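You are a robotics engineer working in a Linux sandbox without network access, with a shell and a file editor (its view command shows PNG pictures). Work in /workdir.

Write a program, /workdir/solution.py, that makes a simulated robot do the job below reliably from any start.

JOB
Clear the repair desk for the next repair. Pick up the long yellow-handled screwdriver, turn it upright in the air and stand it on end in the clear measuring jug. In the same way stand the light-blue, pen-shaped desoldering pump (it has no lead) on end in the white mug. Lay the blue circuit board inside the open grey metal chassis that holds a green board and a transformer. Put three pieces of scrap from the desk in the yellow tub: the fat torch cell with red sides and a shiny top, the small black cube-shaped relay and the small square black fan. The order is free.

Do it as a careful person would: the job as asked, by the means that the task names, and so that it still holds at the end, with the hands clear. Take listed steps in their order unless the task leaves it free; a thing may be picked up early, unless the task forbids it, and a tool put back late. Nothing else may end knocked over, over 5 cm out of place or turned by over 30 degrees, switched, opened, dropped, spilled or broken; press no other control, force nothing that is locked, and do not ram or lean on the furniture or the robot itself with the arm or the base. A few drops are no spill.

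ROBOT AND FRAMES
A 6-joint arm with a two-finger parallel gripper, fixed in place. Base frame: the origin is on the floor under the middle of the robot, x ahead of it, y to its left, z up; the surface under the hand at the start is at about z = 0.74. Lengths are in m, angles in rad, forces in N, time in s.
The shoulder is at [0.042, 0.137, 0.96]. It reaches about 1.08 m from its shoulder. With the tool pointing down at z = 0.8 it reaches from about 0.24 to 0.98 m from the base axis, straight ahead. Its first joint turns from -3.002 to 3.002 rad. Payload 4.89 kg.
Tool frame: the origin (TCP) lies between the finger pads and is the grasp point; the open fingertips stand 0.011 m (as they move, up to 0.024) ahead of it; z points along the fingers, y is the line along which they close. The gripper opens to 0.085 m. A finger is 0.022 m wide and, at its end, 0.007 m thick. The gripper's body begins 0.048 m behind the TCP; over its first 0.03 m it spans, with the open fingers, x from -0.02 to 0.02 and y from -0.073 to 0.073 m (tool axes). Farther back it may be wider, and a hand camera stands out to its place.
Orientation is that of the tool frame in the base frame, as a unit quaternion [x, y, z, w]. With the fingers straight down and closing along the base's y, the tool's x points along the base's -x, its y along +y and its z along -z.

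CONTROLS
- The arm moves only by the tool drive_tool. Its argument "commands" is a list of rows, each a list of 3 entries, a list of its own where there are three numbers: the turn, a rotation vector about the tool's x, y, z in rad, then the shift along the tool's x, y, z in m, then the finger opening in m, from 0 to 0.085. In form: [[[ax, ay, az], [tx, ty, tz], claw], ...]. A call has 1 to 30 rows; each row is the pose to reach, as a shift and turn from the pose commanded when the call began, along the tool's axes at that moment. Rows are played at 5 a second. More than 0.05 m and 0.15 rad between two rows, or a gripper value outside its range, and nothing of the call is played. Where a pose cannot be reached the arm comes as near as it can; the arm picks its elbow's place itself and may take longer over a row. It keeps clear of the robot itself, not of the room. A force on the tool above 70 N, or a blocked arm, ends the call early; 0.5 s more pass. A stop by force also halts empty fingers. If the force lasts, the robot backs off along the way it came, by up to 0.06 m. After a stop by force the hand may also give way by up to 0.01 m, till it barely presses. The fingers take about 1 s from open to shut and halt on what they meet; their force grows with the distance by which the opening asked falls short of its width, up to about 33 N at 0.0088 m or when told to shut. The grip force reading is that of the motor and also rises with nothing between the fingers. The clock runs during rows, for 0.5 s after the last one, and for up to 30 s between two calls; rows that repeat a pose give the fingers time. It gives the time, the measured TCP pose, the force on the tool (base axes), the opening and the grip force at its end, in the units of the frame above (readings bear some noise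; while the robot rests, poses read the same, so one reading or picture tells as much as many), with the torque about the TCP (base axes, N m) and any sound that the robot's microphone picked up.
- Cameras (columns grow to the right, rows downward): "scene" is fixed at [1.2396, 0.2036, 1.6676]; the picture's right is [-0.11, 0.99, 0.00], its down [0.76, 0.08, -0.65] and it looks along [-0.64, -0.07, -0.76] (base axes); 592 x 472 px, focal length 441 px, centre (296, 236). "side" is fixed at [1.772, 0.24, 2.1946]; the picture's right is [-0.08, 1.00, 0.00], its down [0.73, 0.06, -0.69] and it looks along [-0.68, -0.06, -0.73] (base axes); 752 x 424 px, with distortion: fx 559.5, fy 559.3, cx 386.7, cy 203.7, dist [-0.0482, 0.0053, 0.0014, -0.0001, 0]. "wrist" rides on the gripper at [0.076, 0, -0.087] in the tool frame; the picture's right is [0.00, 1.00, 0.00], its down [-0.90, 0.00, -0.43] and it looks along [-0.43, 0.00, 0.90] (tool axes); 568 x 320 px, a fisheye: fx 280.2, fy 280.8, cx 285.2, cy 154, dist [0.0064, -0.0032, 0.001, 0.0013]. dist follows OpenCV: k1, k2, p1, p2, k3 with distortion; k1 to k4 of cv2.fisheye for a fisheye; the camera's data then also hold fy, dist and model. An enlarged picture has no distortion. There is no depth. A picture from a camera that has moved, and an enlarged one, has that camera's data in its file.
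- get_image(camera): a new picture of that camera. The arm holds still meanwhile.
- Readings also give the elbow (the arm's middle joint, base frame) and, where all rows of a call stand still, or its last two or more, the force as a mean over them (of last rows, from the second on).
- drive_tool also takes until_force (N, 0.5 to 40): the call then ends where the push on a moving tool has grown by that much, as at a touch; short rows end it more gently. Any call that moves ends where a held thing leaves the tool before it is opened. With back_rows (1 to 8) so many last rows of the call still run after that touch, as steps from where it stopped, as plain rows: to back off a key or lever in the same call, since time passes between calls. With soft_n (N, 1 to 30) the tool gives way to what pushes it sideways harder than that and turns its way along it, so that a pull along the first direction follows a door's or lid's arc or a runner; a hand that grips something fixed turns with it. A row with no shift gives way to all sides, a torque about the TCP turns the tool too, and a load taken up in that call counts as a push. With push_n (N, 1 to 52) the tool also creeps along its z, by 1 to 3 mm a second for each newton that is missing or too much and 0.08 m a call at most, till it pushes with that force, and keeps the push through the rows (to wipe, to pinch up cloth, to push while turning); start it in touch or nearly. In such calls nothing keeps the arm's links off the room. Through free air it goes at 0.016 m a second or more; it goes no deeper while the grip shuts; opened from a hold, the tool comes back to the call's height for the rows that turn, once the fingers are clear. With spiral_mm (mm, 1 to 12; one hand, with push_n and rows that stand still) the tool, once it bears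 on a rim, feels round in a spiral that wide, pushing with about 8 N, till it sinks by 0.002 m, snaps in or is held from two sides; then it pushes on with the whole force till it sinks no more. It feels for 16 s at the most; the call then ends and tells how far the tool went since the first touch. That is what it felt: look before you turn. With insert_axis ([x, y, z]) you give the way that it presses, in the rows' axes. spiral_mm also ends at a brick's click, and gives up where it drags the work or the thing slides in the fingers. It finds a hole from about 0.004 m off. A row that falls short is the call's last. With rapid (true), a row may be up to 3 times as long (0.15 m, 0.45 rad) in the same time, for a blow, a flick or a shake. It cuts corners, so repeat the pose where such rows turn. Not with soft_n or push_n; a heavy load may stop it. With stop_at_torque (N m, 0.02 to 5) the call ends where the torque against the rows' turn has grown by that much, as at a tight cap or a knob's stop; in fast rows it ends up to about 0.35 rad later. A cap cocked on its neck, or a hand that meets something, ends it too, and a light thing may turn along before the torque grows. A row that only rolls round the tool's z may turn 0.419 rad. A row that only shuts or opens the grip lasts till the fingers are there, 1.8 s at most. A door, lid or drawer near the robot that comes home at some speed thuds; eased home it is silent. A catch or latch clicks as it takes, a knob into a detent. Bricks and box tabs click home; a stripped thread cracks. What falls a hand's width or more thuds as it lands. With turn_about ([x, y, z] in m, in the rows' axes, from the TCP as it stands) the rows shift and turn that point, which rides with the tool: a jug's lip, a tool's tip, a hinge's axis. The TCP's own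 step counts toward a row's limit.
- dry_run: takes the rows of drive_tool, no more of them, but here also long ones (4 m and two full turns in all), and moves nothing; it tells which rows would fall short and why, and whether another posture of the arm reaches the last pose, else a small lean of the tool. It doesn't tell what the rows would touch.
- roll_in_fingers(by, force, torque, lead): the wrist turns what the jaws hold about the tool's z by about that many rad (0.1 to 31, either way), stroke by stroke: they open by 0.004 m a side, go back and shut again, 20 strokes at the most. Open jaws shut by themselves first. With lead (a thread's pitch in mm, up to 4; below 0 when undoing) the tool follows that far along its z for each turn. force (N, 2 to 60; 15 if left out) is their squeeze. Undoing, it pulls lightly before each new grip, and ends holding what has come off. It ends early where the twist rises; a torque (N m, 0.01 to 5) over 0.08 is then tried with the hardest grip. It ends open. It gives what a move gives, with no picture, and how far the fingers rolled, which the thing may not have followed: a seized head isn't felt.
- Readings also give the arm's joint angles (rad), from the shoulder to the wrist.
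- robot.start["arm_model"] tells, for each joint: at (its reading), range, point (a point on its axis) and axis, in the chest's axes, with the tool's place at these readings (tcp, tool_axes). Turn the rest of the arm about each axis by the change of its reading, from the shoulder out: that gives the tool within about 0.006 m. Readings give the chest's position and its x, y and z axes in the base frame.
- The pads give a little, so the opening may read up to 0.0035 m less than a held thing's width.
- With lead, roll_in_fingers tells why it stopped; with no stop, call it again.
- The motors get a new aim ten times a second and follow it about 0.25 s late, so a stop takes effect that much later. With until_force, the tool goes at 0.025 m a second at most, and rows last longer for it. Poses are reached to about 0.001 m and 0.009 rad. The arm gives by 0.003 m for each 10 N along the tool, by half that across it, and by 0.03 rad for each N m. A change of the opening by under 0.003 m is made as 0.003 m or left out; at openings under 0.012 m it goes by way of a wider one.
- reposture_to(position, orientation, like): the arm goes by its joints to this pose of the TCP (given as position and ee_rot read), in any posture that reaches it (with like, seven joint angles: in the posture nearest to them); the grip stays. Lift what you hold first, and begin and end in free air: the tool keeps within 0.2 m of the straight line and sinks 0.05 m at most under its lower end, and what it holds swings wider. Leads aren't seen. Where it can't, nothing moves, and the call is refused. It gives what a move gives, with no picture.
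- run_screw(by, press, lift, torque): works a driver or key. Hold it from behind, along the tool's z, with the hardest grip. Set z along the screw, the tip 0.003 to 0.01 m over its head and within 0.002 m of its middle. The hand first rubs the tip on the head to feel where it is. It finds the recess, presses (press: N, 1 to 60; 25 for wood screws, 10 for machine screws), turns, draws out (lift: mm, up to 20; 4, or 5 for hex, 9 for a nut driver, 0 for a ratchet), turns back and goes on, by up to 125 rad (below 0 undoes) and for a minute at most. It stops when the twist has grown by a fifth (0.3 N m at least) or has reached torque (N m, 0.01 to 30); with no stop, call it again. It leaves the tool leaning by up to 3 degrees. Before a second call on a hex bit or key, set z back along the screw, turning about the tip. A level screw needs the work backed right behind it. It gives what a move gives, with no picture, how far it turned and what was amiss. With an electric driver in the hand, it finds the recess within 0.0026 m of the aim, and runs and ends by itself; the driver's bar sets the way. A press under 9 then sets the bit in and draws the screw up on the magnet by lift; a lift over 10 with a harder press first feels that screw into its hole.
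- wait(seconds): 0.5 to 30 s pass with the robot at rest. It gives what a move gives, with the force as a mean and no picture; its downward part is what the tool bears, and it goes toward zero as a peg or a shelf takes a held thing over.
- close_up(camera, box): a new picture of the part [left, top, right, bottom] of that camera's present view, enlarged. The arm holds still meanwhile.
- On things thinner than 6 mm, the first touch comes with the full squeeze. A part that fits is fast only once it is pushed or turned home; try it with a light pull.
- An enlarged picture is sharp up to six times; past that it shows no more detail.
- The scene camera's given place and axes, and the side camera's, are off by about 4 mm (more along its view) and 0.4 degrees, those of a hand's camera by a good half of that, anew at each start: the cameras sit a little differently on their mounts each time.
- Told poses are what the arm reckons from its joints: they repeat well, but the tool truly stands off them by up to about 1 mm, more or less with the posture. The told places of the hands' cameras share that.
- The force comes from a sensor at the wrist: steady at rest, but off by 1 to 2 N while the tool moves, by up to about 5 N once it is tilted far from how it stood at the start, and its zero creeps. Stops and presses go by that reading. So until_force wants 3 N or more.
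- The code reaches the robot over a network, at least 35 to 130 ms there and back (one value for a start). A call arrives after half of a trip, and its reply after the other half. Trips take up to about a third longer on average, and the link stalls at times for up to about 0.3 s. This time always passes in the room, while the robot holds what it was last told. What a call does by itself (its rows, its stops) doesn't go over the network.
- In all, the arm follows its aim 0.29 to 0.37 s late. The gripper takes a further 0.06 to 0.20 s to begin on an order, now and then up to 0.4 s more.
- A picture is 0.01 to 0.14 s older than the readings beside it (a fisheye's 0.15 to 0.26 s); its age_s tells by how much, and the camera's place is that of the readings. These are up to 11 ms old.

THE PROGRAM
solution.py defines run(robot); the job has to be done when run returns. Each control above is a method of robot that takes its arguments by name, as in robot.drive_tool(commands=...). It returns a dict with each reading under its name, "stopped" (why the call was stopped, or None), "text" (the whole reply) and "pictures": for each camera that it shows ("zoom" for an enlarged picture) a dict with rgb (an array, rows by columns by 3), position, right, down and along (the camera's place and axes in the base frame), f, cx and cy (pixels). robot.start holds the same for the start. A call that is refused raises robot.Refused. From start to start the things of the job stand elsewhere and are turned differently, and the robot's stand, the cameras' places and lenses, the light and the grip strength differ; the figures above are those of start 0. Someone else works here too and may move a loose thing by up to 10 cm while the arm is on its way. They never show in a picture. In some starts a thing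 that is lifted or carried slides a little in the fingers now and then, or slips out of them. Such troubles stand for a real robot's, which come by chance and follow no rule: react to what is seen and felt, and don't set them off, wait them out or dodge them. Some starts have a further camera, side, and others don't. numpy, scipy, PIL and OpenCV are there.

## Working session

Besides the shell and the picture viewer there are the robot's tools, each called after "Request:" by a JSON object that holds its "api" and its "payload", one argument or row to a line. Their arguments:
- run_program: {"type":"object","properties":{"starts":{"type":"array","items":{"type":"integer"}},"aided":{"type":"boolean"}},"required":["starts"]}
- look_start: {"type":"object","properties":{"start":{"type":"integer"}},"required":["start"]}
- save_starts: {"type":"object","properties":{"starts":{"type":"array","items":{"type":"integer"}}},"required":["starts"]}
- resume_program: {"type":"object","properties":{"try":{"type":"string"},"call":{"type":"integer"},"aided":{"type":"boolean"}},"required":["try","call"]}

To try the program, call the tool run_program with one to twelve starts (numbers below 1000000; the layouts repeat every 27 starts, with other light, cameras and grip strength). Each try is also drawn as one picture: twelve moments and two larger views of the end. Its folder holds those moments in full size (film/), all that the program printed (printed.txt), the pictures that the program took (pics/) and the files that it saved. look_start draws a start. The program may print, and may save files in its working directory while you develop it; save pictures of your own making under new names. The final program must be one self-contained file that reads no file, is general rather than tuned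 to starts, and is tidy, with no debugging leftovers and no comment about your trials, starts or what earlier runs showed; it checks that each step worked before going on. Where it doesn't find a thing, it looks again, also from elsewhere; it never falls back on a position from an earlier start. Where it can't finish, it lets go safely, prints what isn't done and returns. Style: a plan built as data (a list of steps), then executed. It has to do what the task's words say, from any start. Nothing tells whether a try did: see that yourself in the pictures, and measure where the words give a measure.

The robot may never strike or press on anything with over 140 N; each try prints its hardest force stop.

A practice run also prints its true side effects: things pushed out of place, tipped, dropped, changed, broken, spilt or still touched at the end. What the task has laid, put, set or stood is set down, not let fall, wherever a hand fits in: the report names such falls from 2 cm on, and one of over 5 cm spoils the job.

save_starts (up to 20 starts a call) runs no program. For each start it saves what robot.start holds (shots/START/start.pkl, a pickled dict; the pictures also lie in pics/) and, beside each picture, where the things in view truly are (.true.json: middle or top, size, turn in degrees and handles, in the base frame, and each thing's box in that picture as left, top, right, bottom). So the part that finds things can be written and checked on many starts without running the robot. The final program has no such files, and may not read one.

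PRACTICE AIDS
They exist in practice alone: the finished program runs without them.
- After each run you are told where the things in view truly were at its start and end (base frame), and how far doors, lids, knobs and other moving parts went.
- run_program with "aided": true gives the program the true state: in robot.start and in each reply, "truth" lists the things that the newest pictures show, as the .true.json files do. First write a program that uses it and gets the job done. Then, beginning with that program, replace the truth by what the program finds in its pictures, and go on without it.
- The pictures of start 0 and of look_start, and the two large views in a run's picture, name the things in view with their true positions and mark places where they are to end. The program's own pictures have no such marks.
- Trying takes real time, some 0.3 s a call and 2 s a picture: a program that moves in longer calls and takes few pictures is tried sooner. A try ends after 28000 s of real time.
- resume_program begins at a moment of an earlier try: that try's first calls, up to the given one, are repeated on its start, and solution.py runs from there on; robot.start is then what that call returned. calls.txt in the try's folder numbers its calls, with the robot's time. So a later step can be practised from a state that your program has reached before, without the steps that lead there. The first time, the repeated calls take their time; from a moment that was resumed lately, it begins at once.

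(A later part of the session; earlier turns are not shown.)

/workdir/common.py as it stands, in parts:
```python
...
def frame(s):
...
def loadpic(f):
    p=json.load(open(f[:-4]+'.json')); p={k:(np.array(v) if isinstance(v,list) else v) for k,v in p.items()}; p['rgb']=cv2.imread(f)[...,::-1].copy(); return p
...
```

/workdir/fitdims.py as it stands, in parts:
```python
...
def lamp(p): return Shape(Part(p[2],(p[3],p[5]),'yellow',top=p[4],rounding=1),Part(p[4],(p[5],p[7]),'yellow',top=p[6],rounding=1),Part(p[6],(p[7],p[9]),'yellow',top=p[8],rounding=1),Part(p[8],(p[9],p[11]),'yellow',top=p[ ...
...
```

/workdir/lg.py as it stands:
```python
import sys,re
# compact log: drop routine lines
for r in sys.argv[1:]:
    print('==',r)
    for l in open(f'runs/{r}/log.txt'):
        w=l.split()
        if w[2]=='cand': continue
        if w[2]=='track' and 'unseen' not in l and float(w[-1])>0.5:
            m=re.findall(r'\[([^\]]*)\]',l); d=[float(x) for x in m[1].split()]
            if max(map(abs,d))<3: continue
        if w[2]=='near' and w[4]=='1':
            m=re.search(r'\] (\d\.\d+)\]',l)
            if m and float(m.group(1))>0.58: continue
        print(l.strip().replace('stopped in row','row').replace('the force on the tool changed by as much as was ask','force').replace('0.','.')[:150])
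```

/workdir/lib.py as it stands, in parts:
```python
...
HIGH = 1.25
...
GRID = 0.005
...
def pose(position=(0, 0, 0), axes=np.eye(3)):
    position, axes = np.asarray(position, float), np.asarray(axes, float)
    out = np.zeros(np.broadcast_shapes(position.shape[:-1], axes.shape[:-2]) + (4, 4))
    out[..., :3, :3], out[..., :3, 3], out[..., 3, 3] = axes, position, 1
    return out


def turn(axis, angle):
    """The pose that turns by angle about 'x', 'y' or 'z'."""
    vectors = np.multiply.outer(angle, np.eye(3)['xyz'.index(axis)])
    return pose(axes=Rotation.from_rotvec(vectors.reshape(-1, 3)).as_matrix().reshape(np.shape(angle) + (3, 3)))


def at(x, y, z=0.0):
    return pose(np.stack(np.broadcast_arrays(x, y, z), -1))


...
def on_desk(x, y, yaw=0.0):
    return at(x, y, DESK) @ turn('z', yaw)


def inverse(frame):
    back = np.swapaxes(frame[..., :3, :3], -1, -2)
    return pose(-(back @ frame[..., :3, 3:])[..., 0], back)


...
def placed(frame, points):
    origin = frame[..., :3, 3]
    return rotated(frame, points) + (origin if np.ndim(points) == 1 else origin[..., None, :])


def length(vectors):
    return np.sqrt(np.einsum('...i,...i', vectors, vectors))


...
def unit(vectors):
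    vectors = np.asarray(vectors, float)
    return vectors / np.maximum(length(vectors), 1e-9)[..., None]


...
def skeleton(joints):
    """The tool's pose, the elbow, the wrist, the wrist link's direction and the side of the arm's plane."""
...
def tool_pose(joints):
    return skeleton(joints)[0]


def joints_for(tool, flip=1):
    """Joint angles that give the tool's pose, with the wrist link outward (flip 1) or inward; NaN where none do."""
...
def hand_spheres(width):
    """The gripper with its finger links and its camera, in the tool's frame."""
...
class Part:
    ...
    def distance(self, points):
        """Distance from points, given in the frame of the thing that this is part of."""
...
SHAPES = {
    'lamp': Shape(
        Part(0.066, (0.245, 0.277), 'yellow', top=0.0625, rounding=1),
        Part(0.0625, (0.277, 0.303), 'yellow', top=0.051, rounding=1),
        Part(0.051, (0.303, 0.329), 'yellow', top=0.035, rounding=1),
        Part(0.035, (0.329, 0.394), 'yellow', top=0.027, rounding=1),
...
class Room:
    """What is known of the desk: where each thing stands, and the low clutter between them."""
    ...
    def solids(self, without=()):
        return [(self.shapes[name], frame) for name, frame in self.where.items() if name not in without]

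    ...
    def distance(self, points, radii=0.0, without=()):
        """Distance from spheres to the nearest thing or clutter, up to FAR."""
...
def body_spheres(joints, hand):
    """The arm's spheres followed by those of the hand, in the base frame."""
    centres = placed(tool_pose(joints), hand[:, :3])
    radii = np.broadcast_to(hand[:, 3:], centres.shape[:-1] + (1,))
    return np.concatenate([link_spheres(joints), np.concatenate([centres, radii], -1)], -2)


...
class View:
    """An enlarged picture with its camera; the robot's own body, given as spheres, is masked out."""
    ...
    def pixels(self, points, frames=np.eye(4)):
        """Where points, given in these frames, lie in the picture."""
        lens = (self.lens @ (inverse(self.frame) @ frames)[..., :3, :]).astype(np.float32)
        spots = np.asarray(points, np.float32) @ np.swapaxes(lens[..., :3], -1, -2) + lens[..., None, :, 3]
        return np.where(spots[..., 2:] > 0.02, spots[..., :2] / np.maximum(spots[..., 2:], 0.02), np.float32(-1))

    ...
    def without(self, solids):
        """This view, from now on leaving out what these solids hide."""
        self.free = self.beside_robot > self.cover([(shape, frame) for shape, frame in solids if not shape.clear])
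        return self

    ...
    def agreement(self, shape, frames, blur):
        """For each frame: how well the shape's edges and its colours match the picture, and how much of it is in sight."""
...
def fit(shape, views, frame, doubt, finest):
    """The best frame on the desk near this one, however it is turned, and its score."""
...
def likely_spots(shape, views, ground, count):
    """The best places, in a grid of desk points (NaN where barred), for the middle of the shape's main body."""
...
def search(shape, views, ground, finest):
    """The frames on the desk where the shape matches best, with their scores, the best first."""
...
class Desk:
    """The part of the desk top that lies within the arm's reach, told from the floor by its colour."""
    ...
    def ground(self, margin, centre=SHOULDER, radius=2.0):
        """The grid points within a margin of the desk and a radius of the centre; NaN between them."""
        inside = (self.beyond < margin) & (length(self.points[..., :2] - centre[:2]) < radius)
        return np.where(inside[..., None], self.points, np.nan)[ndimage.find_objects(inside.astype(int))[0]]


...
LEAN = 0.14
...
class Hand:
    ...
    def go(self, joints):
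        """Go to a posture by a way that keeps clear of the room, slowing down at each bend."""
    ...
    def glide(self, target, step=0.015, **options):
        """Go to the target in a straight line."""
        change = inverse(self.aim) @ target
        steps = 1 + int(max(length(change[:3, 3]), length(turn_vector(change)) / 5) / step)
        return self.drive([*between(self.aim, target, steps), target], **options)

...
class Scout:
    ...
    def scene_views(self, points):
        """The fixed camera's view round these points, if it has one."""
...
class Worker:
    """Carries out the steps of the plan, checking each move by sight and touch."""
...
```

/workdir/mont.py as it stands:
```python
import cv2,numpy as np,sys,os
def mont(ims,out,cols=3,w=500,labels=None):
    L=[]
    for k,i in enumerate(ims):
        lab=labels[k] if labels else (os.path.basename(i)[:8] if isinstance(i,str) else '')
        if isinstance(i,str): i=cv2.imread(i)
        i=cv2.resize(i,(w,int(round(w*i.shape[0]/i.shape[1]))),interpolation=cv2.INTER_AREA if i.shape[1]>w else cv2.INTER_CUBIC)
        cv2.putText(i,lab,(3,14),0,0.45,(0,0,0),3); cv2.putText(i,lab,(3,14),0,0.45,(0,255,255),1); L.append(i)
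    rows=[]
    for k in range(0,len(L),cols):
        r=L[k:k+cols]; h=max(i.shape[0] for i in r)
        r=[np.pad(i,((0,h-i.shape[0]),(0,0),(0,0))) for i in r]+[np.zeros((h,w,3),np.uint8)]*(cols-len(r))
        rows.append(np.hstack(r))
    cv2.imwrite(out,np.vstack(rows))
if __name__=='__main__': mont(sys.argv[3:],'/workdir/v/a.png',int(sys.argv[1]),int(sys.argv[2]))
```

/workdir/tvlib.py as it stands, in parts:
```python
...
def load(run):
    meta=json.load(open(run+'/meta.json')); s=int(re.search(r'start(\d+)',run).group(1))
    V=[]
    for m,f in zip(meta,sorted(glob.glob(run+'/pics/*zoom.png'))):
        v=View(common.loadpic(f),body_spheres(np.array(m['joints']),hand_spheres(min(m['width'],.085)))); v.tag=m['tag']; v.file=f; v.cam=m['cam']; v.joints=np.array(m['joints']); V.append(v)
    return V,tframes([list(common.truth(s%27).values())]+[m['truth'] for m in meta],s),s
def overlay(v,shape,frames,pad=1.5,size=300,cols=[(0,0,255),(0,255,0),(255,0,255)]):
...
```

```bash
cd /workdir && ls runs/012_start25 && grep -n -i -B1 -A1 "blocked" runs/012_start25/calls.txt | cut -c1-300 | head -30; sed -n 55,62p runs/012_start25/calls.txt | cut -c1-200; cat t4.py; grep cand runs/012_start25/log.txt | cut -c1-150
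```

```text
calls.txt
clutter.npz
film
film.png
log.txt
meta.json
pics
printed.txt
solution.py
55 113.7 s close_up
56 116.3 s drive_tool
57 116.4 s close_up
58 122.9 s drive_tool
59 128.6 s drive_tool
60 128.7 s close_up
61 131.6 s drive_tool
62 131.7 s close_up
from tvlib import *
def mk(s):
    room=Room(); room.where=tframes([list(common.truth(k).values()) for k in range(s%27,40,27)],s); return room
def why(room,T,H,n):
    j=joints_for(T); b=body_spheres(j,H); w=''
    for m,fr in room.where.items():
        R=Room(); R.where={m:fr}; d=R.distance(b[:,:3],b[:,3])
        if d.min()<.02 and m!=n: w+=' %s:%d=%.0f'%(m[:5],d.argmin(),d.min()*1e3)
    return w+' own%.0f'%(own_clearance(b[None],len(H))[0]*1e3)+' '+str(j.round(2))
if __name__=='__main__':
  room=mk(6); g=grasps(room,'fan',SHAPES['fan'].slides,room.where['fan'])[0]
  for b in (0,.07): print(why(room,room.where['fan']@g.tool@at(0,0,-b),hand_spheres(g.opening),'fan'))
  room=mk(11); g=grasps(room,'screwdriver',SHAPES['screwdriver'].grips,room.where['screwdriver'])[0]
  for b in (0,.07): print(why(room,room.where['screwdriver']@g.tool@at(0,0,-b),hand_spheres(g.opening),'screwdriver'))
  room=mk(25); n='fan'; seen=set()
  for g in grasps(room,n,SHAPES[n].grips,on_desk(.6,0,0)@at(0,0,.2)):
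    k=round(g.tool[2,0],2)
    if abs(g.tool[2,1])>.01 or k in seen or abs(k)<.3: continue
    seen.add(k); h=inverse(g.tool); p=PLAN[1].placing(room,h,g.width,joints_for(at(.7,.3,.9)@turn('y',np.pi)))
    if p: print(k,'%.1f'%p.cost,'fall%.0f tilt%.2f'%(1e3*(placed(p.down,SHAPES[n].middle)[2]-.014),np.arccos(p.down[2,2])),why(room,room.where['tub']@p.down@g.tool,hand_spheres(.068),n),why(room,room.where['tub']@p.over@g.tool,hand_spheres(.068),n)[:30])
2 #15 cand tub [[[0.891 0.252] 0.618]]
4 #15 cand chassis [[[0.513 0.091] 0.453]]
5 #15 cand mug [[[0.374 0.256] 0.655]]
6 #15 cand screwdriver [[[0.254 0.339] 0.704]]
8 #15 cand pump [[[0.054 0.537] 0.669]]
9 #15 cand lamp [[[0.875 0.189] 0.581]]
12 #15 cand steam cleaner [[[1.038 0.320] 0.452] [[0.160 0.142] 0.203]]
17 #15 cand cabinet [[[0.604 0.861] 0.407] [[0.503 -0.197] 0.239]]
20 #15 cand jug [[[0.638 0.452] 0.463]]
20 #15 cand board [[[0.707 0.258] 0.634]]
21 #15 cand cell [[[0.189 0.435] 0.556]]
22 #15 cand fan [[[0.824 0.388] 0.485]]
23 #15 cand relay [[[0.356 0.708] 0.350] [[-0.045 0.855] 0.350] [[-0.086 0.896] 0.341]]
65 #79 cand relay [[[-0.044 0.855] 0.379] [[0.356 0.708] 0.355] [[0.468 0.438] 0.352]]
72 #108 cand relay [[[0.715 0.634] 0.545] [[-0.044 0.855] 0.367] [[0.356 0.709] 0.365]]
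```

View /workdir/runs/012_start25/film.png

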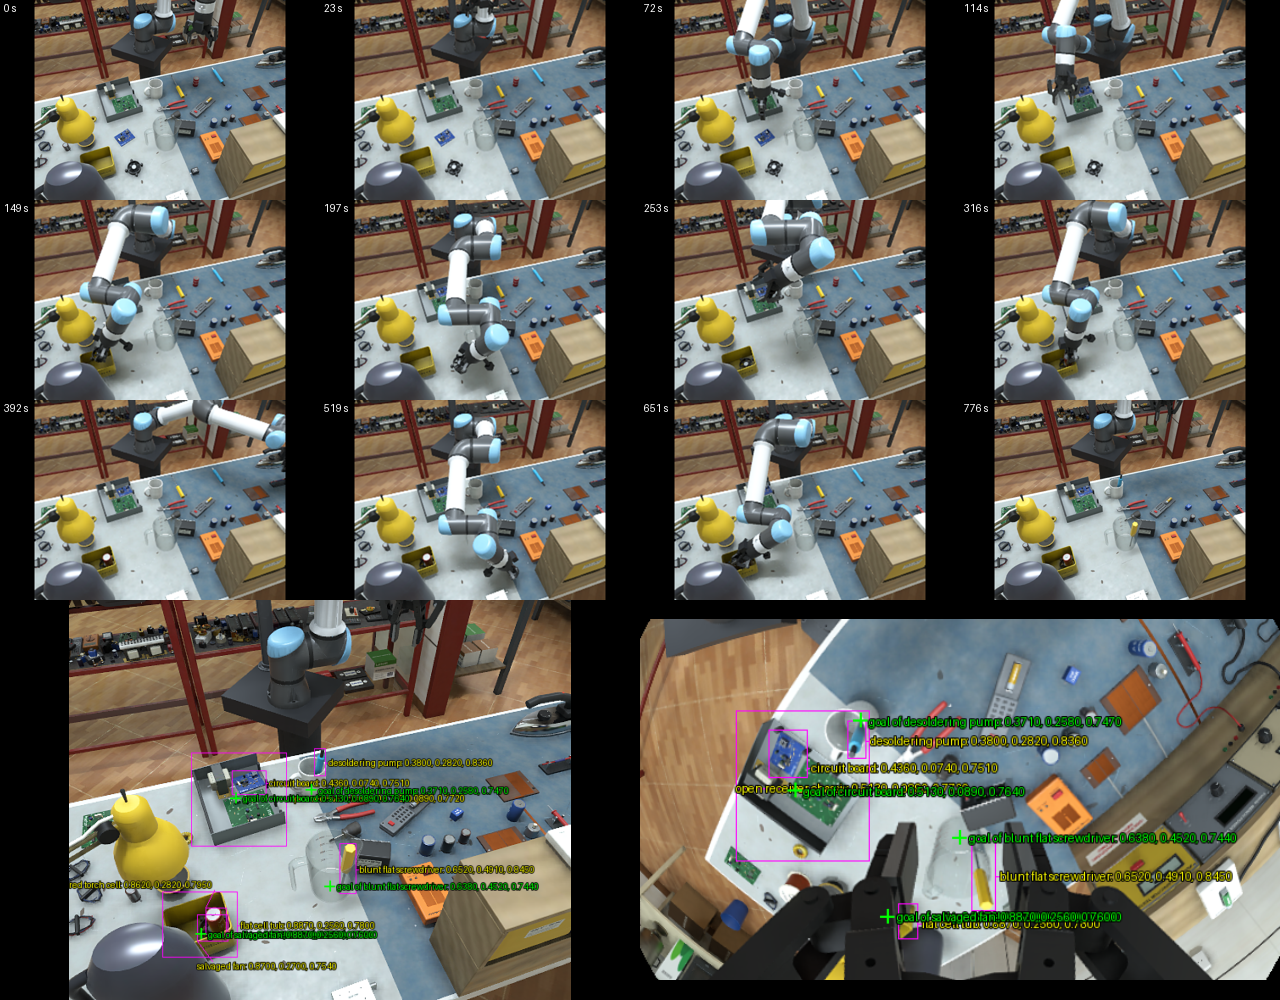

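```bash
cd /workdir && ls runs/012_start25/film && cat > t5.py <<'E'
from tvlib import *
meta=json.load(open('runs/012_start25/meta.json'))
for k,p in ((32,(.872,.274,.877)),(35,(.866,.275,.864)),(38,(.868,.275,.887)),(47,None),(58,None),(134,None)):
    m=meta[k]; j=np.array(m['joints']); T=tool_pose(j); lamp=np.array(m['where']['lamp'])
    if p: print('over',T[:3,3].round(3)); T[:3,3]=p
    j=joints_for(T); b=body_spheres(j,hand_spheres(m['width']))
    _,el,wr,link,side=skeleton(j)
    loc=b[:,:3]-lamp[:3,3]
    R=Room(); R.where={'lamp':lamp}; d=R.distance(b[:,:3],b[:,3]); o=np.argsort(d)[:4]
    print(k,j.round(2),'wrist rel',(wr-lamp[:3,3]).round(3),'side',side.round(2),[(i,round(d[i]*1e3),round(length(loc[i,:2]),3),round(loc[i,2],3)) for i in o])
E
python3 t5.py; python3 - <<'E'
from PIL import Image
import glob
f=sorted(glob.glob('/workdir/runs/012_start25/film/*'))
im=Image.open(f[4]); print(f[4],im.size)
w,h=im.size
im.crop((0,int(.2*h),int(.55*w),h)).resize((int(.55*w*2.5),int(.8*h*2.5)),Image.LANCZOS).save('/workdir/v/a.png')
E
```

```text
00_0s.png
01_23s.png
02_72s.png
03_114s.png
04_149s.png
05_197s.png
06_253s.png
07_316s.png
08_392s.png
09_519s.png
10_651s.png
11_776s.png
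over [0.872 0.269 0.914]
32 [0.29 0.99 0.87 1.98 2.01 1.5 ] wrist rel [-0.114  0.02   0.342] side [-0.29  0.96  0.  ] [(np.int64(24), 9, np.float64(0.11), np.float64(0.342)), (np.int64(23), 15, np.float64(0.119), np.float64(0.342)), (np.int64(25), 22, np.float64(0.123), np.float64(0.342)), (np.int64(140), 23, np.float64(0.132), np.float64(0.24))]
over [0.879 0.267 0.921]
35 [0.3  0.96 0.98 2.13 2.03 1.57] wrist rel [-0.133  0.021  0.319] side [-0.29  0.96  0.  ] [(np.int64(24), 28, np.float64(0.129), np.float64(0.319)), (np.int64(140), 30, np.float64(0.136), np.float64(0.225)), (np.int64(23), 34, np.float64(0.138), np.float64(0.319)), (np.int64(75), 34, np.float64(0.114), np.float64(0.217))]
over [0.876 0.27  0.916]
38 [0.28 0.95 0.92 2.02 1.96 1.58] wrist rel [-0.123  0.009  0.353] side [-0.28  0.96  0.  ] [(np.int64(24), 18, np.float64(0.119), np.float64(0.353)), (np.int64(74), 19, np.float64(0.102), np.float64(0.227)), (np.int64(140), 20, np.float64(0.128), np.float64(0.252)), (np.int64(127), 20, np.float64(0.1), np.float64(0.222))]
47 [0.29 1.03 0.97 2.16 2.   1.31] wrist rel [-0.123  0.014  0.274] side [-0.28  0.96  0.  ] [(np.int64(24), 13, np.float64(0.119), np.float64(0.274)), (np.int64(23), 18, np.float64(0.127), np.float64(0.274)), (np.int64(25), 25, np.float64(0.131), np.float64(0.274)), (np.int64(26), 41, np.float64(0.147), np.float64(0.274))]
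58 [0.26 0.95 1.1  2.27 1.83 0.88] wrist rel [-0.145 -0.011  0.288] side [-0.26  0.97  0.  ] [(np.int64(141), 34, np.float64(0.136), np.float64(0.213)), (np.int64(142), 35, np.float64(0.144), np.float64(0.237)), (np.int64(24), 38, np.float64(0.143), np.float64(0.288)), (np.int64(23), 39, np.float64(0.147), np.float64(0.288))]
134 [0.34 1.12 0.97 2.34 2.38 1.18] wrist rel [-0.132  0.051  0.213] side [-0.33  0.94  0.  ] [(np.int64(24), 31, np.float64(0.133), np.float64(0.213)), (np.int64(23), 41, np.float64(0.147), np.float64(0.213)), (np.int64(25), 49, np.float64(0.152), np.float64(0.213)), (np.int64(22), 60, np.float64(0.171), np.float64(0.231))]
/workdir/runs/012_start25/film/04_149s.png (640, 400)
```

View /workdir/v/a.png

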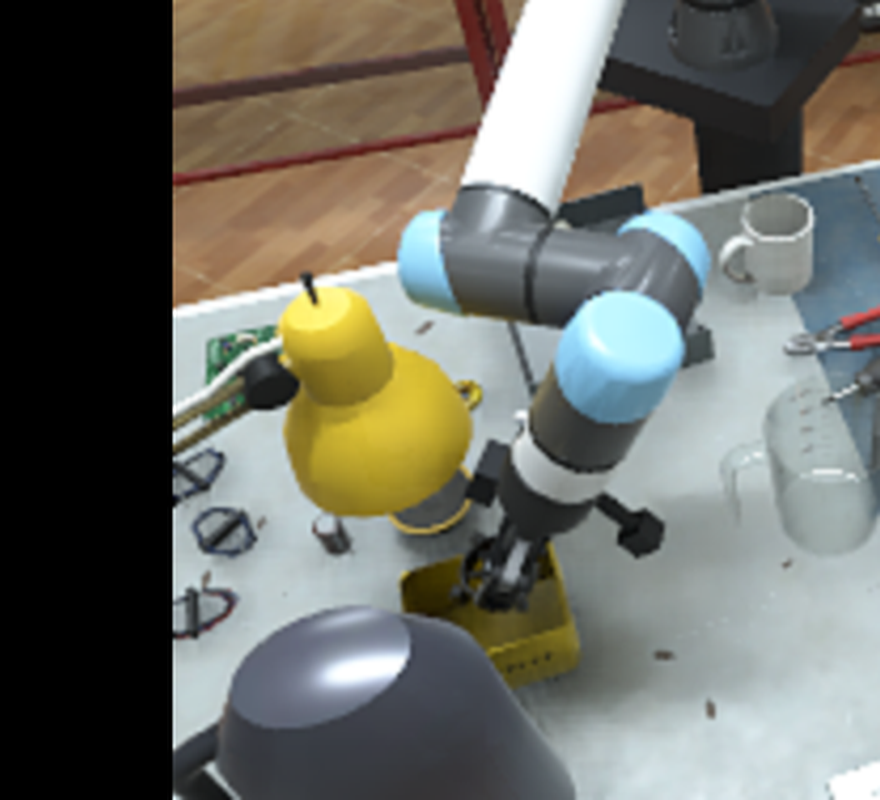

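```bash
cd /workdir && cat src/x_touch.py; ls runs/011*; cat runs/011*/log.txt 2>/dev/null | cut -c1-200 | head -50; cat runs/011*/printed.txt | tail -5 | cut -c1-300; grep -i block runs/010*/log.txt | cut -c1-250
```

```text
def run(robot):
    room=Room(); hand=Hand(robot,room); hand.rise()
    room.where={k:pose(np.array(v)[:3,3],Rotation.from_matrix(np.array(v)[:3,:3]).as_matrix()) for k,v in WHERE.items()}
    hand.grip(0.012)
    for name,r0,r1,heads,zs in (('lamp',.125,.02,(90,135,180),(.255,.29,.325,.36,.385)),('steam cleaner',.17,.03,(90,115,),(.15,.22,.27,.31))):
        c=room.where[name][:3,3]
        for h in heads:
            for z in zs:
                ok=False
                for down in (0.1,.3,.5,.7):
                  for sk in (0,.4,-.4,.8,-.8):
                    for roll in (0,np.pi,np.pi/2,-np.pi/2):
                        T=lambda r:pose(c)@turn('z',np.radians(h))@at(r,0,z)@turn('z',sk)@turn('y',-np.pi/2-down)@turn('z',roll)@at(0,0,-fingertip(.012))
                        J=joints_for(np.array([T(r) for r in np.linspace(r0,r1,5)]))
                        if room.clearance(J,hand.spheres(),(name,)).min()>.035 and room.clearance(J[:1],hand.spheres())[0]>.03 and awkwardness(J).max()<.5: ok=True; break
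                    if ok: break
                  if ok: break
                if not ok: note(name,h,z,'no pose'); continue
                try: hand.go(J[0])
                except Setback as e: note(name,h,z,e); continue
                s=hand.feel_towards(T(r1)); p=placed(hand.measured,(0,0,fingertip(.012)))-c
                note('R',name,h,z,'down',down,'skew',sk,'r',length(p[:2]),hand.reading['contact_force'],hand.reading['moment'])
                hand.glide(T(r0),.03)
    B=room.where['board']
    for x in (0,):
        G=B@at(x,0,.005)@turn('y',np.pi)@turn('z',np.pi)@at(0,0,-fingertip(.058))
        C=np.array([G@turn('z',a)@turn('y',p) for a in(0,np.pi) for p in(-.3,-.15,0,.15,.3)]); G=C[room.clearance(joints_for(C),hand_spheres(.082),('board',),True).argmax()]
        hand.grip(.082); hand.go(joints_for(G@at(0,0,-.05))); note('short',hand.feel_towards(G)); hand.grip(0); note('R width',hand.width)
        hand.glide(at(0,0,.02)@G); note('R width',hand.width); hand.feel_towards(G); hand.grip(.082); hand.glide(G@at(0,0,-.05))
calls.txt
film
film.png
log.txt
pics
printed.txt
solution.py
0 #-1 stop 12.9 stopped in row 14: the force on the tool changed by as much as was ask [0.900 3.9 0.900]
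0 #-1 R lamp 90 0.255 down 0.100 skew 0.800 r 0.065 [0.900 3.9 0.900] [0.010 0.190 -0.380]
0 #-1 stop 19.6 stopped in row 15: the force on the tool changed by as much as was ask [0.800 4.2 0.800]
0 #-1 R lamp 90 0.290 down 0.100 skew 0.800 r 0.065 [0.800 4.2 0.800] [0.030 0.190 -0.430]
0 #-1 stop 26.0 stopped in row 15: the force on the tool changed by as much as was ask [0.900 3.5 1.000]
0 #-1 R lamp 90 0.325 down 0.100 skew 0.800 r 0.064 [0.900 3.5 1.000] [0.050 0.210 -0.390]
0 #-1 stop 33.8 stopped in row 20: the force on the tool changed by as much as was ask [0.400 3.8 1.000]
0 #-1 R lamp 90 0.360 down 0.100 skew 0.800 r 0.035 [0.400 3.8 1.000] [0.020 0.190 -0.440]
0 #-1 stop 41.7 stopped in row 20: the force on the tool changed by as much as was ask [1.300 4.2 1.000]
0 #-1 R lamp 90 0.385 down 0.100 skew 0.800 r 0.035 [1.300 4.2 1.000] [0.020 0.190 -0.400]
0 #-1 stop 49.6 stopped in row 16: the force on the tool changed by as much as was ask [-0.400 3.6 0.300]
0 #-1 R lamp 135 0.255 down 0.100 skew 0 r 0.057 [-0.400 3.6 0.300] [0.080 0.230 -0.420]
0 #-1 stop 56.5 stopped in row 16: the force on the tool changed by as much as was ask [-0.400 3.4 0.900]
0 #-1 R lamp 135 0.290 down 0.100 skew 0 r 0.057 [-0.400 3.4 0.900] [0.030 0.220 -0.370]
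0 #-1 stop 63.5 stopped in row 17: the force on the tool changed by as much as was ask [-0.300 3.6 0.200]
0 #-1 R lamp 135 0.325 down 0.100 skew 0 r 0.055 [-0.300 3.6 0.200] [0.020 0.200 -0.400]
0 #-1 stop 71.8 stopped in row 23: the force on the tool changed by as much as was ask [-0.100 3.5 1.100]
0 #-1 R lamp 135 0.360 down 0.100 skew 0 r 0.027 [-0.100 3.5 1.100] [0.020 0.200 -0.410]
0 #-1 stop 80.2 stopped in row 22: the force on the tool changed by as much as was ask [-0.200 3.3 1.000]
0 #-1 R lamp 135 0.385 down 0.100 skew 0 r 0.027 [-0.200 3.3 1.000] [0.000 0.160 -0.400]
0 #-1 stop 88.0 stopped in row 14: the force on the tool changed by as much as was ask [0.100 2.700 0.400]
0 #-1 R lamp 180 0.255 down 0.100 skew -0.800 r 0.065 [0.100 2.700 0.400] [0.030 0.170 -0.420]
0 #-1 stop 94.3 stopped in row 14: the force on the tool changed by as much as was ask [-0.600 2.300 0.500]
0 #-1 R lamp 180 0.290 down 0.100 skew -0.800 r 0.065 [-0.600 2.300 0.500] [0.040 0.200 -0.440]
0 #-1 stop 100.8 stopped in row 15: the force on the tool changed by as much as was ask [0.300 3.1 0.400]
0 #-1 R lamp 180 0.325 down 0.100 skew -0.800 r 0.064 [0.300 3.1 0.400] [0.000 0.160 -0.410]
0 #-1 stop 108.5 stopped in row 20: the force on the tool changed by as much as was ask [0.300 2.800 0.300]
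0 #-1 R lamp 180 0.360 down 0.100 skew -0.800 r 0.035 [0.300 2.800 0.300] [-0.020 0.140 -0.390]
0 #-1 stop 116.5 stopped in row 21: the force on the tool changed by as much as was ask [-1.300 2.000 0.800]
0 #-1 R lamp 180 0.385 down 0.100 skew -0.800 r 0.035 [-1.300 2.000 0.800] [-0.010 0.130 -0.390]
0 #-1 stop 129.2 stopped in row 18: the force on the tool changed by as much as was ask [-0.600 3.3 -3.4]
0 #-1 R steam cleaner 90 0.150 down 0.700 skew -0.400 r 0.094 [-0.600 3.3 -3.4] [-0.610 0.200 0.080]
1 #-1 stop 147.7 stopped in row 20: the force on the tool changed by as much as was ask [0.100 2.700 -2.600]
1 #-1 R steam cleaner 90 0.220 down 0.700 skew 0 r 0.084 [0.100 2.700 -2.600] [-0.530 0.110 -0.130]
1 #-1 stop 156.3 stopped in row 23: the force on the tool changed by as much as was ask [-0.400 2.800 -2.400]
1 #-1 R steam cleaner 90 0.270 down 0.700 skew 0 r 0.069 [-0.400 2.800 -2.400] [-0.480 0.060 -0.070]
1 #-1 stop 166.2 stopped in row 28: the force on the tool changed by as much as was ask [0.200 2.700 -2.500]
1 #-1 R steam cleaner 90 0.310 down 0.700 skew 0 r 0.044 [0.200 2.700 -2.500] [-0.490 0.110 -0.120]
2 #-1 stop 181.4 stopped in row 20: the force on the tool changed by as much as was ask [-0.500 2.700 -3.5]
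2 #-1 R steam cleaner 115 0.150 down 0.700 skew -0.800 r 0.083 [-0.500 2.700 -3.5] [-0.570 0.180 0.040]
3 #-1 stop 192.4 stopped in row 22: the force on the tool changed by as much as was ask [-0.100 2.500 -3.0]
3 #-1 R steam cleaner 115 0.220 down 0.700 skew -0.800 r 0.076 [-0.100 2.500 -3.0] [-0.500 0.210 -0.010]
3 #-1 stop 209.9 stopped in row 25: the force on the tool changed by as much as was ask [-0.200 2.700 -2.500]
3 #-1 R steam cleaner 115 0.270 down 0.700 skew -0.400 r 0.060 [-0.200 2.700 -2.500] [-0.490 0.070 -0.080]
4 #-1 stop 219.8 stopped in row 28: the force on the tool changed by as much as was ask [-0.100 2.700 -2.500]
4 #-1 R steam cleaner 115 0.310 down 0.700 skew -0.400 r 0.039 [-0.100 2.700 -2.500] [-0.490 0.080 -0.090]
4 #-1 stop 236.2 stopped in row 25: the arm was blocked (forearm on something outside); [0.100 -0.400 0.300]
    hand.grip(.082); hand.go(joints_for(G@at(0,0,-.05))); note('short',hand.feel_towards(G)); hand.grip(0); note('R width',hand.width)
                     ~~~~~~~^^^^^^^^^^^^^^^^^^^^^^^^^^^^
  File "solution.py", line 1014, in go
    raise Setback(why)
<run_path>.Setback: stopped in row 25: the arm was blocked (forearm on something outside); the commanded pose is now the measured one
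28 #23 stop 115.6 stopped in row 8: the arm was blocked (forearm on something outside);  [0.300 1.500 0.700]
```

```bash
cd /workdir && cat > t5.py <<'E'
from tvlib import *
ims=[]
for run in sorted(glob.glob('runs/012*'))+['runs/010_start0']+sorted(glob.glob('runs/00[5-9]*')):
    try: meta=json.load(open(run+'/meta.json'))
    except: continue
    for k,(m,f) in enumerate(zip(meta,sorted(glob.glob(run+'/pics/*zoom.png')))):
        if m['cam']=='wrist': continue
        j=np.array(m['joints']); T=tool_pose(j)
        v=View(common.loadpic(f),np.zeros((0,4)))
        p=v.pixels([[-.06,0,-.16],[0,0,-.16]],T)
        if (p>15).all() and (p<np.array(v.rgb.shape[1::-1])-15).all():
            d=unit(placed(inverse(T),v.eye)-(0,0,-.16)); print(run,k,d.round(2),round(v.focus/length(v.eye-T[:3,3])))
E
python3 t5.py
```

```text
runs/012_start0 66 [-0.3  -0.06 -0.95] 1713
runs/012_start1 78 [ 0.09  0.07 -0.99] 1198
runs/012_start25 142 [-0.64 -0.37 -0.67] 1878
runs/012_start25 154 [ 0.05 -0.54 -0.84] 1868
runs/010_start0 123 [-0.53 -0.06 -0.85] 1717
runs/010_start0 233 [-0.1   0.05 -0.99] 1183
runs/006_start10 10 [ 0.11  0.63 -0.77] 1331
runs/006_start21 10 [-0.8  -0.07 -0.59] 1084
```

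```bash
cd /workdir && cat mkprobe.py; cat > src/x_handpic.py <<'E'
def run(robot):
    w=Worker(robot); hand,scout=w.hand,w.scout
    hand.glide(at(0,0,HIGH-hand.aim[2,3])@hand.aim,.035)
    for roll in (0,np.pi/2,-np.pi/2,-2.6):
        T=at(.75,.15,1.2)@turn('y',np.pi-.6)@turn('z',roll)
        hand.go(joints_for(T))
        scout.scene_views(placed(T,[[.06,.06,0],[-.06,-.06,-.25],[.06,-.06,-.25],[-.06,.06,0]]))
E
cat lib.py src/x_handpic.py > solution.py
```

```text
import sys
from tvlib import *
s=int(sys.argv[1]); F=tframes([list(common.truth(k).values()) for k in range(s%27,40,27)],s)
open('solution.py','w').write(open('lib.py').read()+'\nWHERE='+repr({k:v.round(5).tolist() for k,v in F.items()})+'\n'+open(sys.argv[2]).read())
```

Request:
{"api": "run_program", "payload": {
  "starts": [0],
  "aided": true
}}

```text
start 0: the program ran to its end; ended at 21 s after 10 calls; force stops 0; side effects: none; picture: runs/013_start0/film.png
truly, at the start (base frame, m): red torch cell middle [0.224, 0.358, 0.771], turned 78.0 degrees; flat cell tub middle [0.551, -0.126, 0.78], turned 83.0 degrees; blunt flat screwdriver middle [0.319, 0.26, 0.75], turned 180.0 degrees; jug top [0.714, -0.04, 0.744], turned 59.0 degrees; desoldering pump middle [0.393, 0.53, 0.75], turned -5.0 degrees; test mug top [0.259, 0.145, 0.747], turned 44.0 degrees; circuit board middle [0.942, -0.106, 0.747], turned 19.0 degrees; open receiver chassis middle [0.36, -0.085, 0.772], turned -82.0 degrees; relay middle [0.873, 0.148, 0.752], turned 39.0 degrees; salvaged fan middle [0.727, -0.201, 0.75], turned 137.0 degrees; pliers middle [0.457, 0.174, 0.748], turned -90.0 degrees; stubby screwdriver middle [0.54, 0.15, 0.756], turned -80.0 degrees; remote tester power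 switch middle [0.596, 0.16, 0.771], turned to -0.0 degrees (shut 0.0, open 44.0); open-backed remote power button middle [0.553, 0.278, 0.764], slid to -0.0 (shut 0.0, open 0.003); remote tester middle [0.645, 0.175, 0.777], turned -115.0 degrees; open-backed remote middle [0.52, 0.34, 0.751], turned -152.0 degrees
truly, at the end (base frame, m): red torch cell middle [0.224, 0.358, 0.771], turned 78.0 degrees; flat cell tub middle [0.551, -0.126, 0.78], turned 83.0 degrees; blunt flat screwdriver middle [0.319, 0.26, 0.75], turned 180.0 degrees; jug top [0.714, -0.04, 0.744], turned 59.0 degrees; desoldering pump middle [0.393, 0.53, 0.75], turned -5.0 degrees; test mug top [0.259, 0.145, 0.747], turned 44.0 degrees; circuit board middle [0.942, -0.106, 0.747], turned 19.0 degrees; open receiver chassis middle [0.36, -0.085, 0.772], turned -82.0 degrees; relay middle [0.873, 0.148, 0.752], turned 39.0 degrees; salvaged fan middle [0.727, -0.201, 0.75], turned 137.0 degrees; capacitor tester test button middle [0.862, 0.334, 0.94], slid to -0.0 (shut 0.0, open 0.003); green penlight cell middle [0.933, 0.43, 1.077], turned -90.0 degrees; cell charger middle [0.925, 0.43, 1.063], turned -90.0 degrees; remote tester middle [0.645, 0.175, 0.777], turned -115.0 degrees; measuring jug middle [0.722, -0.027, 0.812], turned 59.0 degrees; capacitor discharger discharge button middle [0.729, 0.293, 0.778], slid to -0.0 (shut 0.0, open 0.003)
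truly, parts that move: remote tester power switch turns from 0 (shut) to 44 (open) degrees: -0 at the start, -0 to -0 on the way, -0 at the end; open-backed remote power button slides from 0 (shut) to 3 (open) mm: -0 at the start, -0 to -0 on the way, -0 at the end; capacitor discharger discharge button slides from 0 (shut) to 3 (open) mm: -0 at the start, -0 to -0 on the way, -0 at the end; yellow clamp lamp top switch turns from 0 (shut) to 44 (open) degrees: -0 at the start, -0 to -0 on the way, -0 at the end; capacitor tester test button slides from 0 (shut) to 3 (open) mm: -0 at the start, -0 to -0 on the way, -0 at the end
```

```bash
cd /workdir && cat > t5.py <<'E'
from tvlib import *
run='runs/013_start0'
meta=json.load(open(run+'/meta.json')); ims=[]
for k,(m,f) in enumerate(zip(meta,sorted(glob.glob(run+'/pics/*zoom.png')))):
    j=np.array(m['joints']); T=tool_pose(j)
    v=View(common.loadpic(f),np.zeros((0,4)))
    d=unit(placed(inverse(T),v.eye)-(0,0,-.13)); print(d.round(2))
    ax=1 if abs(d[0])>abs(d[1]) else 0
    a,z=np.meshgrid(np.arange(-.125,.125,.0005),np.arange(-.24,0,.0005))
    P=np.zeros(a.shape+(3,)); P[...,ax]=a; P[...,2]=z
    im=cv2.remap(v.rgb[...,::-1].copy(),v.pixels(P,T),None,cv2.INTER_CUBIC)
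    im=(255*(im/255)**.6).astype(np.uint8)
    for g in range(-120,121,20):
        x=int((g+125)*2); cv2.line(im,(x,0),(x,8),(0,0,255)); cv2.putText(im,str(g),(x-12,20),0,.35,(0,0,255))
        for h in range(-240,0,20): cv2.circle(im,(x,(h+240)*2),1,(0,255,0),-1)
    for h in range(-220,0,20): cv2.putText(im,str(h),(12,(h+240)*2+4),0,.35,(0,0,255))
    cv2.putText(im,'xy'[ax],(470,470),0,.8,(0,0,255),2); ims.append(im)
cv2.imwrite('v/a.png',np.vstack([np.hstack(ims[:2]),np.hstack(ims[2:])]))
E
python3 t5.py
```

```text
[-1.    0.08  0.03]
[0.08 1.   0.03]
[-0.08 -1.    0.03]
[ 0.81 -0.58  0.02]
```

View /workdir/v/a.png

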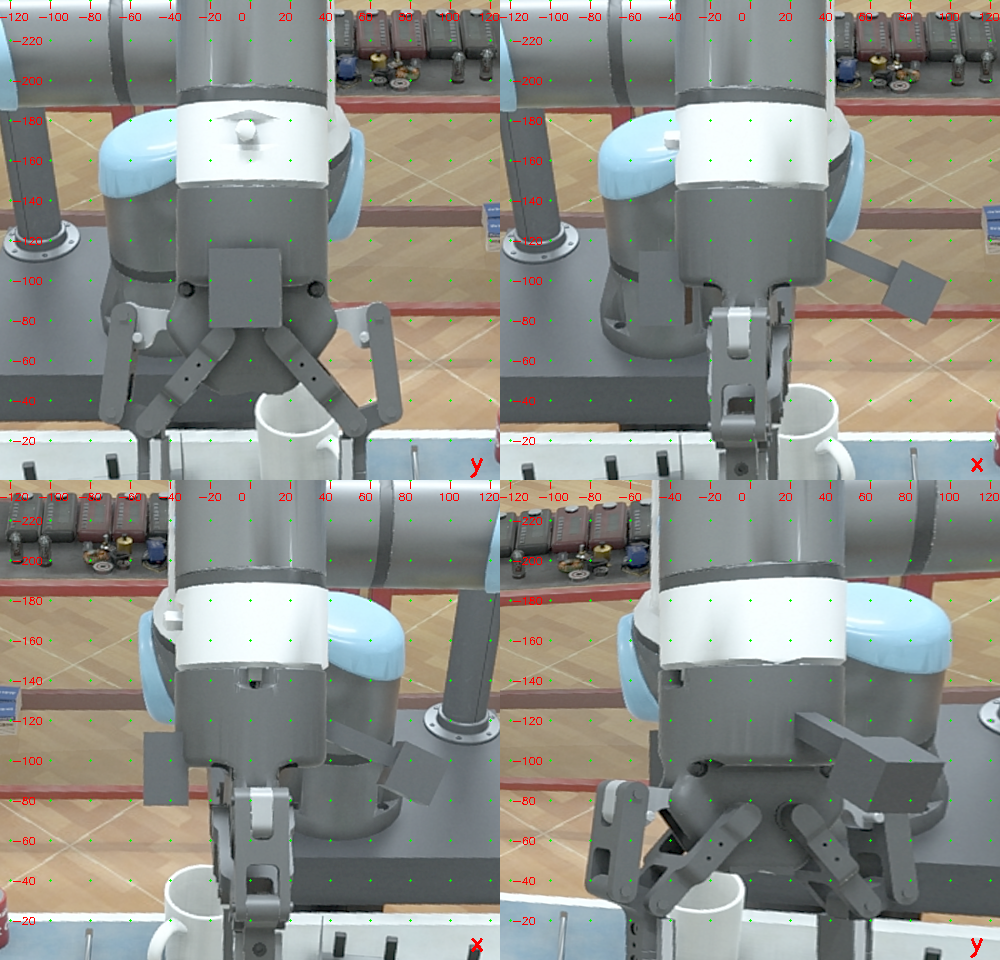

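```bash
cd /workdir
cat > t6.py <<'E'
from tvlib import *
V,F,s=load('runs/012_start25'); meta=json.load(open('runs/012_start25/meta.json'))
room=Room(); room.where={k:np.array(v) for k,v in meta[16]['where'].items()}
W=V[:16]; desk=Desk(W); sh=SHAPES['relay']
print(F['relay'][:2,3], 'beyond', ndimage.map_coordinates(desk.beyond,((F['relay'][:3,3]-desk.points[0,0])/GRID)[:2,None],order=0))
ims=[]
for k,v in enumerate(W):
    a=v.agreement(sh,F['relay'][None],.003); v.without(room.solids(('relay',))); b=v.agreement(sh,F['relay'][None],.003)
    p=v.pixels(F['relay'][None,:3,3])[0]
    if (p>0).all() and (p<568).all(): print(k,v.cam,np.ravel(a).round(2),np.ravel(b).round(2)); ims.append(overlay(v,sh,[F['relay']],5,250))
print(fit(sh,W,F['relay'],.003,.002)[1])
S=likely_spots(sh,W,desk.ground(.04),200); print(len(S),length(S-F['relay'][:3,3]).argmin(),length(S-F['relay'][:3,3]).min())
ims.append(cv2.resize(cv2.cvtColor((255*(desk.beyond<0)).astype(np.uint8),cv2.COLOR_GRAY2BGR),(250,250)))
cv2.imwrite('v/a.png',np.hstack(ims))
E
OMP_NUM_THREADS=1 python3 t6.py
```

```text
[0.715 0.633] beyond [-0.145]
2 wrist [0.53 0.55 1.  ] [0.53 0.55 1.  ]
3 wrist [0. 0. 0.] [0. 0. 0.]
4 wrist [0.54 0.54 1.  ] [0.54 0.54 1.  ]
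5 wrist [0.65 0.53 1.  ] [0.65 0.53 1.  ]
6 wrist [0.   0.3  0.28] [0.   0.3  0.28]
7 wrist [0.66 0.51 1.  ] [0.66 0.51 1.  ]
8 wrist [0.72 0.56 1.  ] [0.72 0.56 1.  ]
9 wrist [0.73 0.6  1.  ] [0.73 0.6  1.  ]
15 scene [0.43 0.49 1.  ] [0.43 0.49 1.  ]
0.5044718670462115
85 2 0.012806248474924746
```

View /workdir/v/a.png

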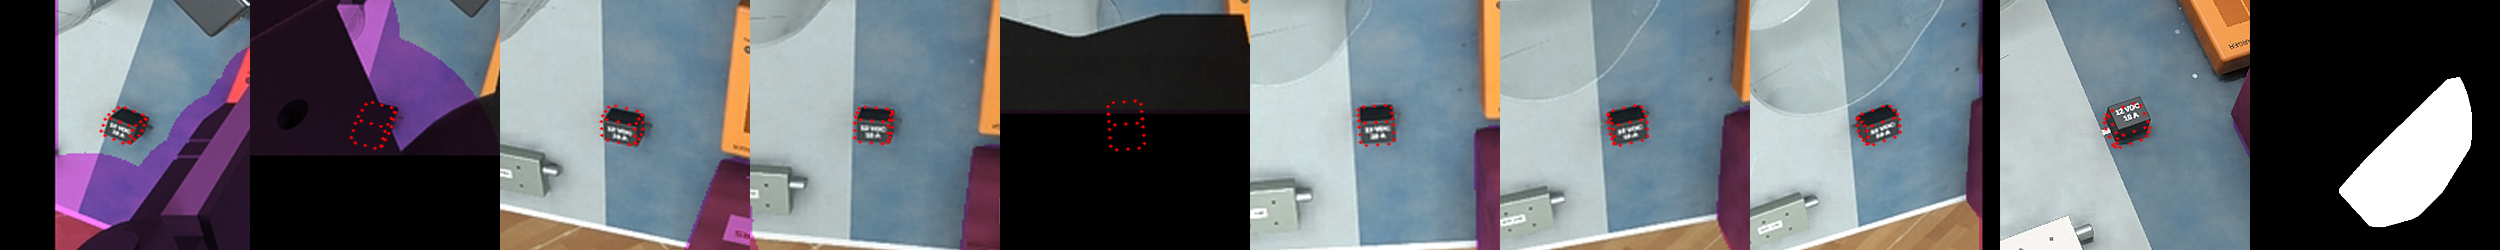

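```bash
cd /workdir && cat > t6.py <<'E'
from tvlib import *
def rect(v,F,z,h=.03,n=240):
    x,y=np.meshgrid(np.linspace(-h,h,n),np.linspace(h,-h,n))
    im=cv2.remap(v.rgb[...,::-1].copy(),v.pixels(np.stack([x,y,0*x+z],-1),F),None,cv2.INTER_CUBIC)
    for g in range(0,n,40):
        cv2.line(im,(g,0),(g,6),(0,0,255)); cv2.line(im,(0,g),(6,g),(0,0,255))
    return im
def one(run,k):
    m=json.load(open(run+'/meta.json')); f=sorted(glob.glob(run+'/pics/*zoom.png'))[k]
    v=View(common.loadpic(f),np.zeros((0,4)))
    sh=re.search(r'wrist shift \[(.*?)\]',open(run+'/log.txt').read()).group(1)
    v.frame=v.frame@pose(np.array(sh.split(),float)/1000)
    return v,m
ims=[]
for run,k in (('012_start0',52),('012_start0',53),('012_start1',49),('012_start6',69),('012_start25',110)):
    v,m=one('runs/'+run,k); ims.append(rect(v,np.array(m[k+1]['where']['relay']),.024))
for k,p in ((80,(-.086,.898)),(80,(-.044,.856)),(83,(.396,.684)),(83,(.351,.718)),(86,(.456,.441))):
    v,m=one('runs/012_start25',k); ims.append(rect(v,on_desk(*p),.024))
row=[]
for k in (112,113,114,115,118):
    v,m=one('runs/012_start25',k); row.append(overlay(v,SHAPES['relay'],[np.array(m[k]['where']['relay'])],1.6,240))
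    print(k,[ {a:b for a,b in t.items() if a in('centre','yaw','tilt')} for t in m[k]['truth'] if t['name']=='relay'], tool_pose(np.array(m[k]['joints']))[:3,3].round(3))
cv2.imwrite('v/a.png',np.vstack([np.hstack(ims[:5]),np.hstack(ims[5:]),np.hstack(row)]))
print(m[113]['truth'][:2])
E
OMP_NUM_THREADS=1 python3 t6.py
```

```text
112 [{'centre': [0.715, 0.633, 0.752], 'yaw': 136.0, 'tilt': 0}] [0.722 0.626 0.774]
113 [{'centre': [0.736, 0.607, 0.814], 'yaw': 137.0, 'tilt': 3}] [0.743 0.599 0.835]
114 [{'centre': [0.903, 0.249, 0.904], 'yaw': -48.0, 'tilt': 20}] [0.893 0.259 0.921]
115 [{'centre': [0.895, 0.23, 0.91], 'yaw': -48.0, 'tilt': 26}] [0.887 0.244 0.925]
118 [{'centre': [0.905, 0.243, 0.904], 'yaw': -55.0, 'tilt': 20}] [0.896 0.255 0.92 ]
[{'name': 'red torch cell', 'centre': [0.862, 0.282, 0.795], 'size': [0.033, 0.033, 0.062], 'yaw': -127.0, 'tilt': 1, 'foot_top_z': [0.764, 0.826]}, {'name': 'flat cell tub', 'centre': [0.887, 0.256, 0.78], 'size': [0.13, 0.1, 0.08], 'yaw': 140.0, 'tilt': 0, 'foot_top_z': [0.74, 0.82]}]
```

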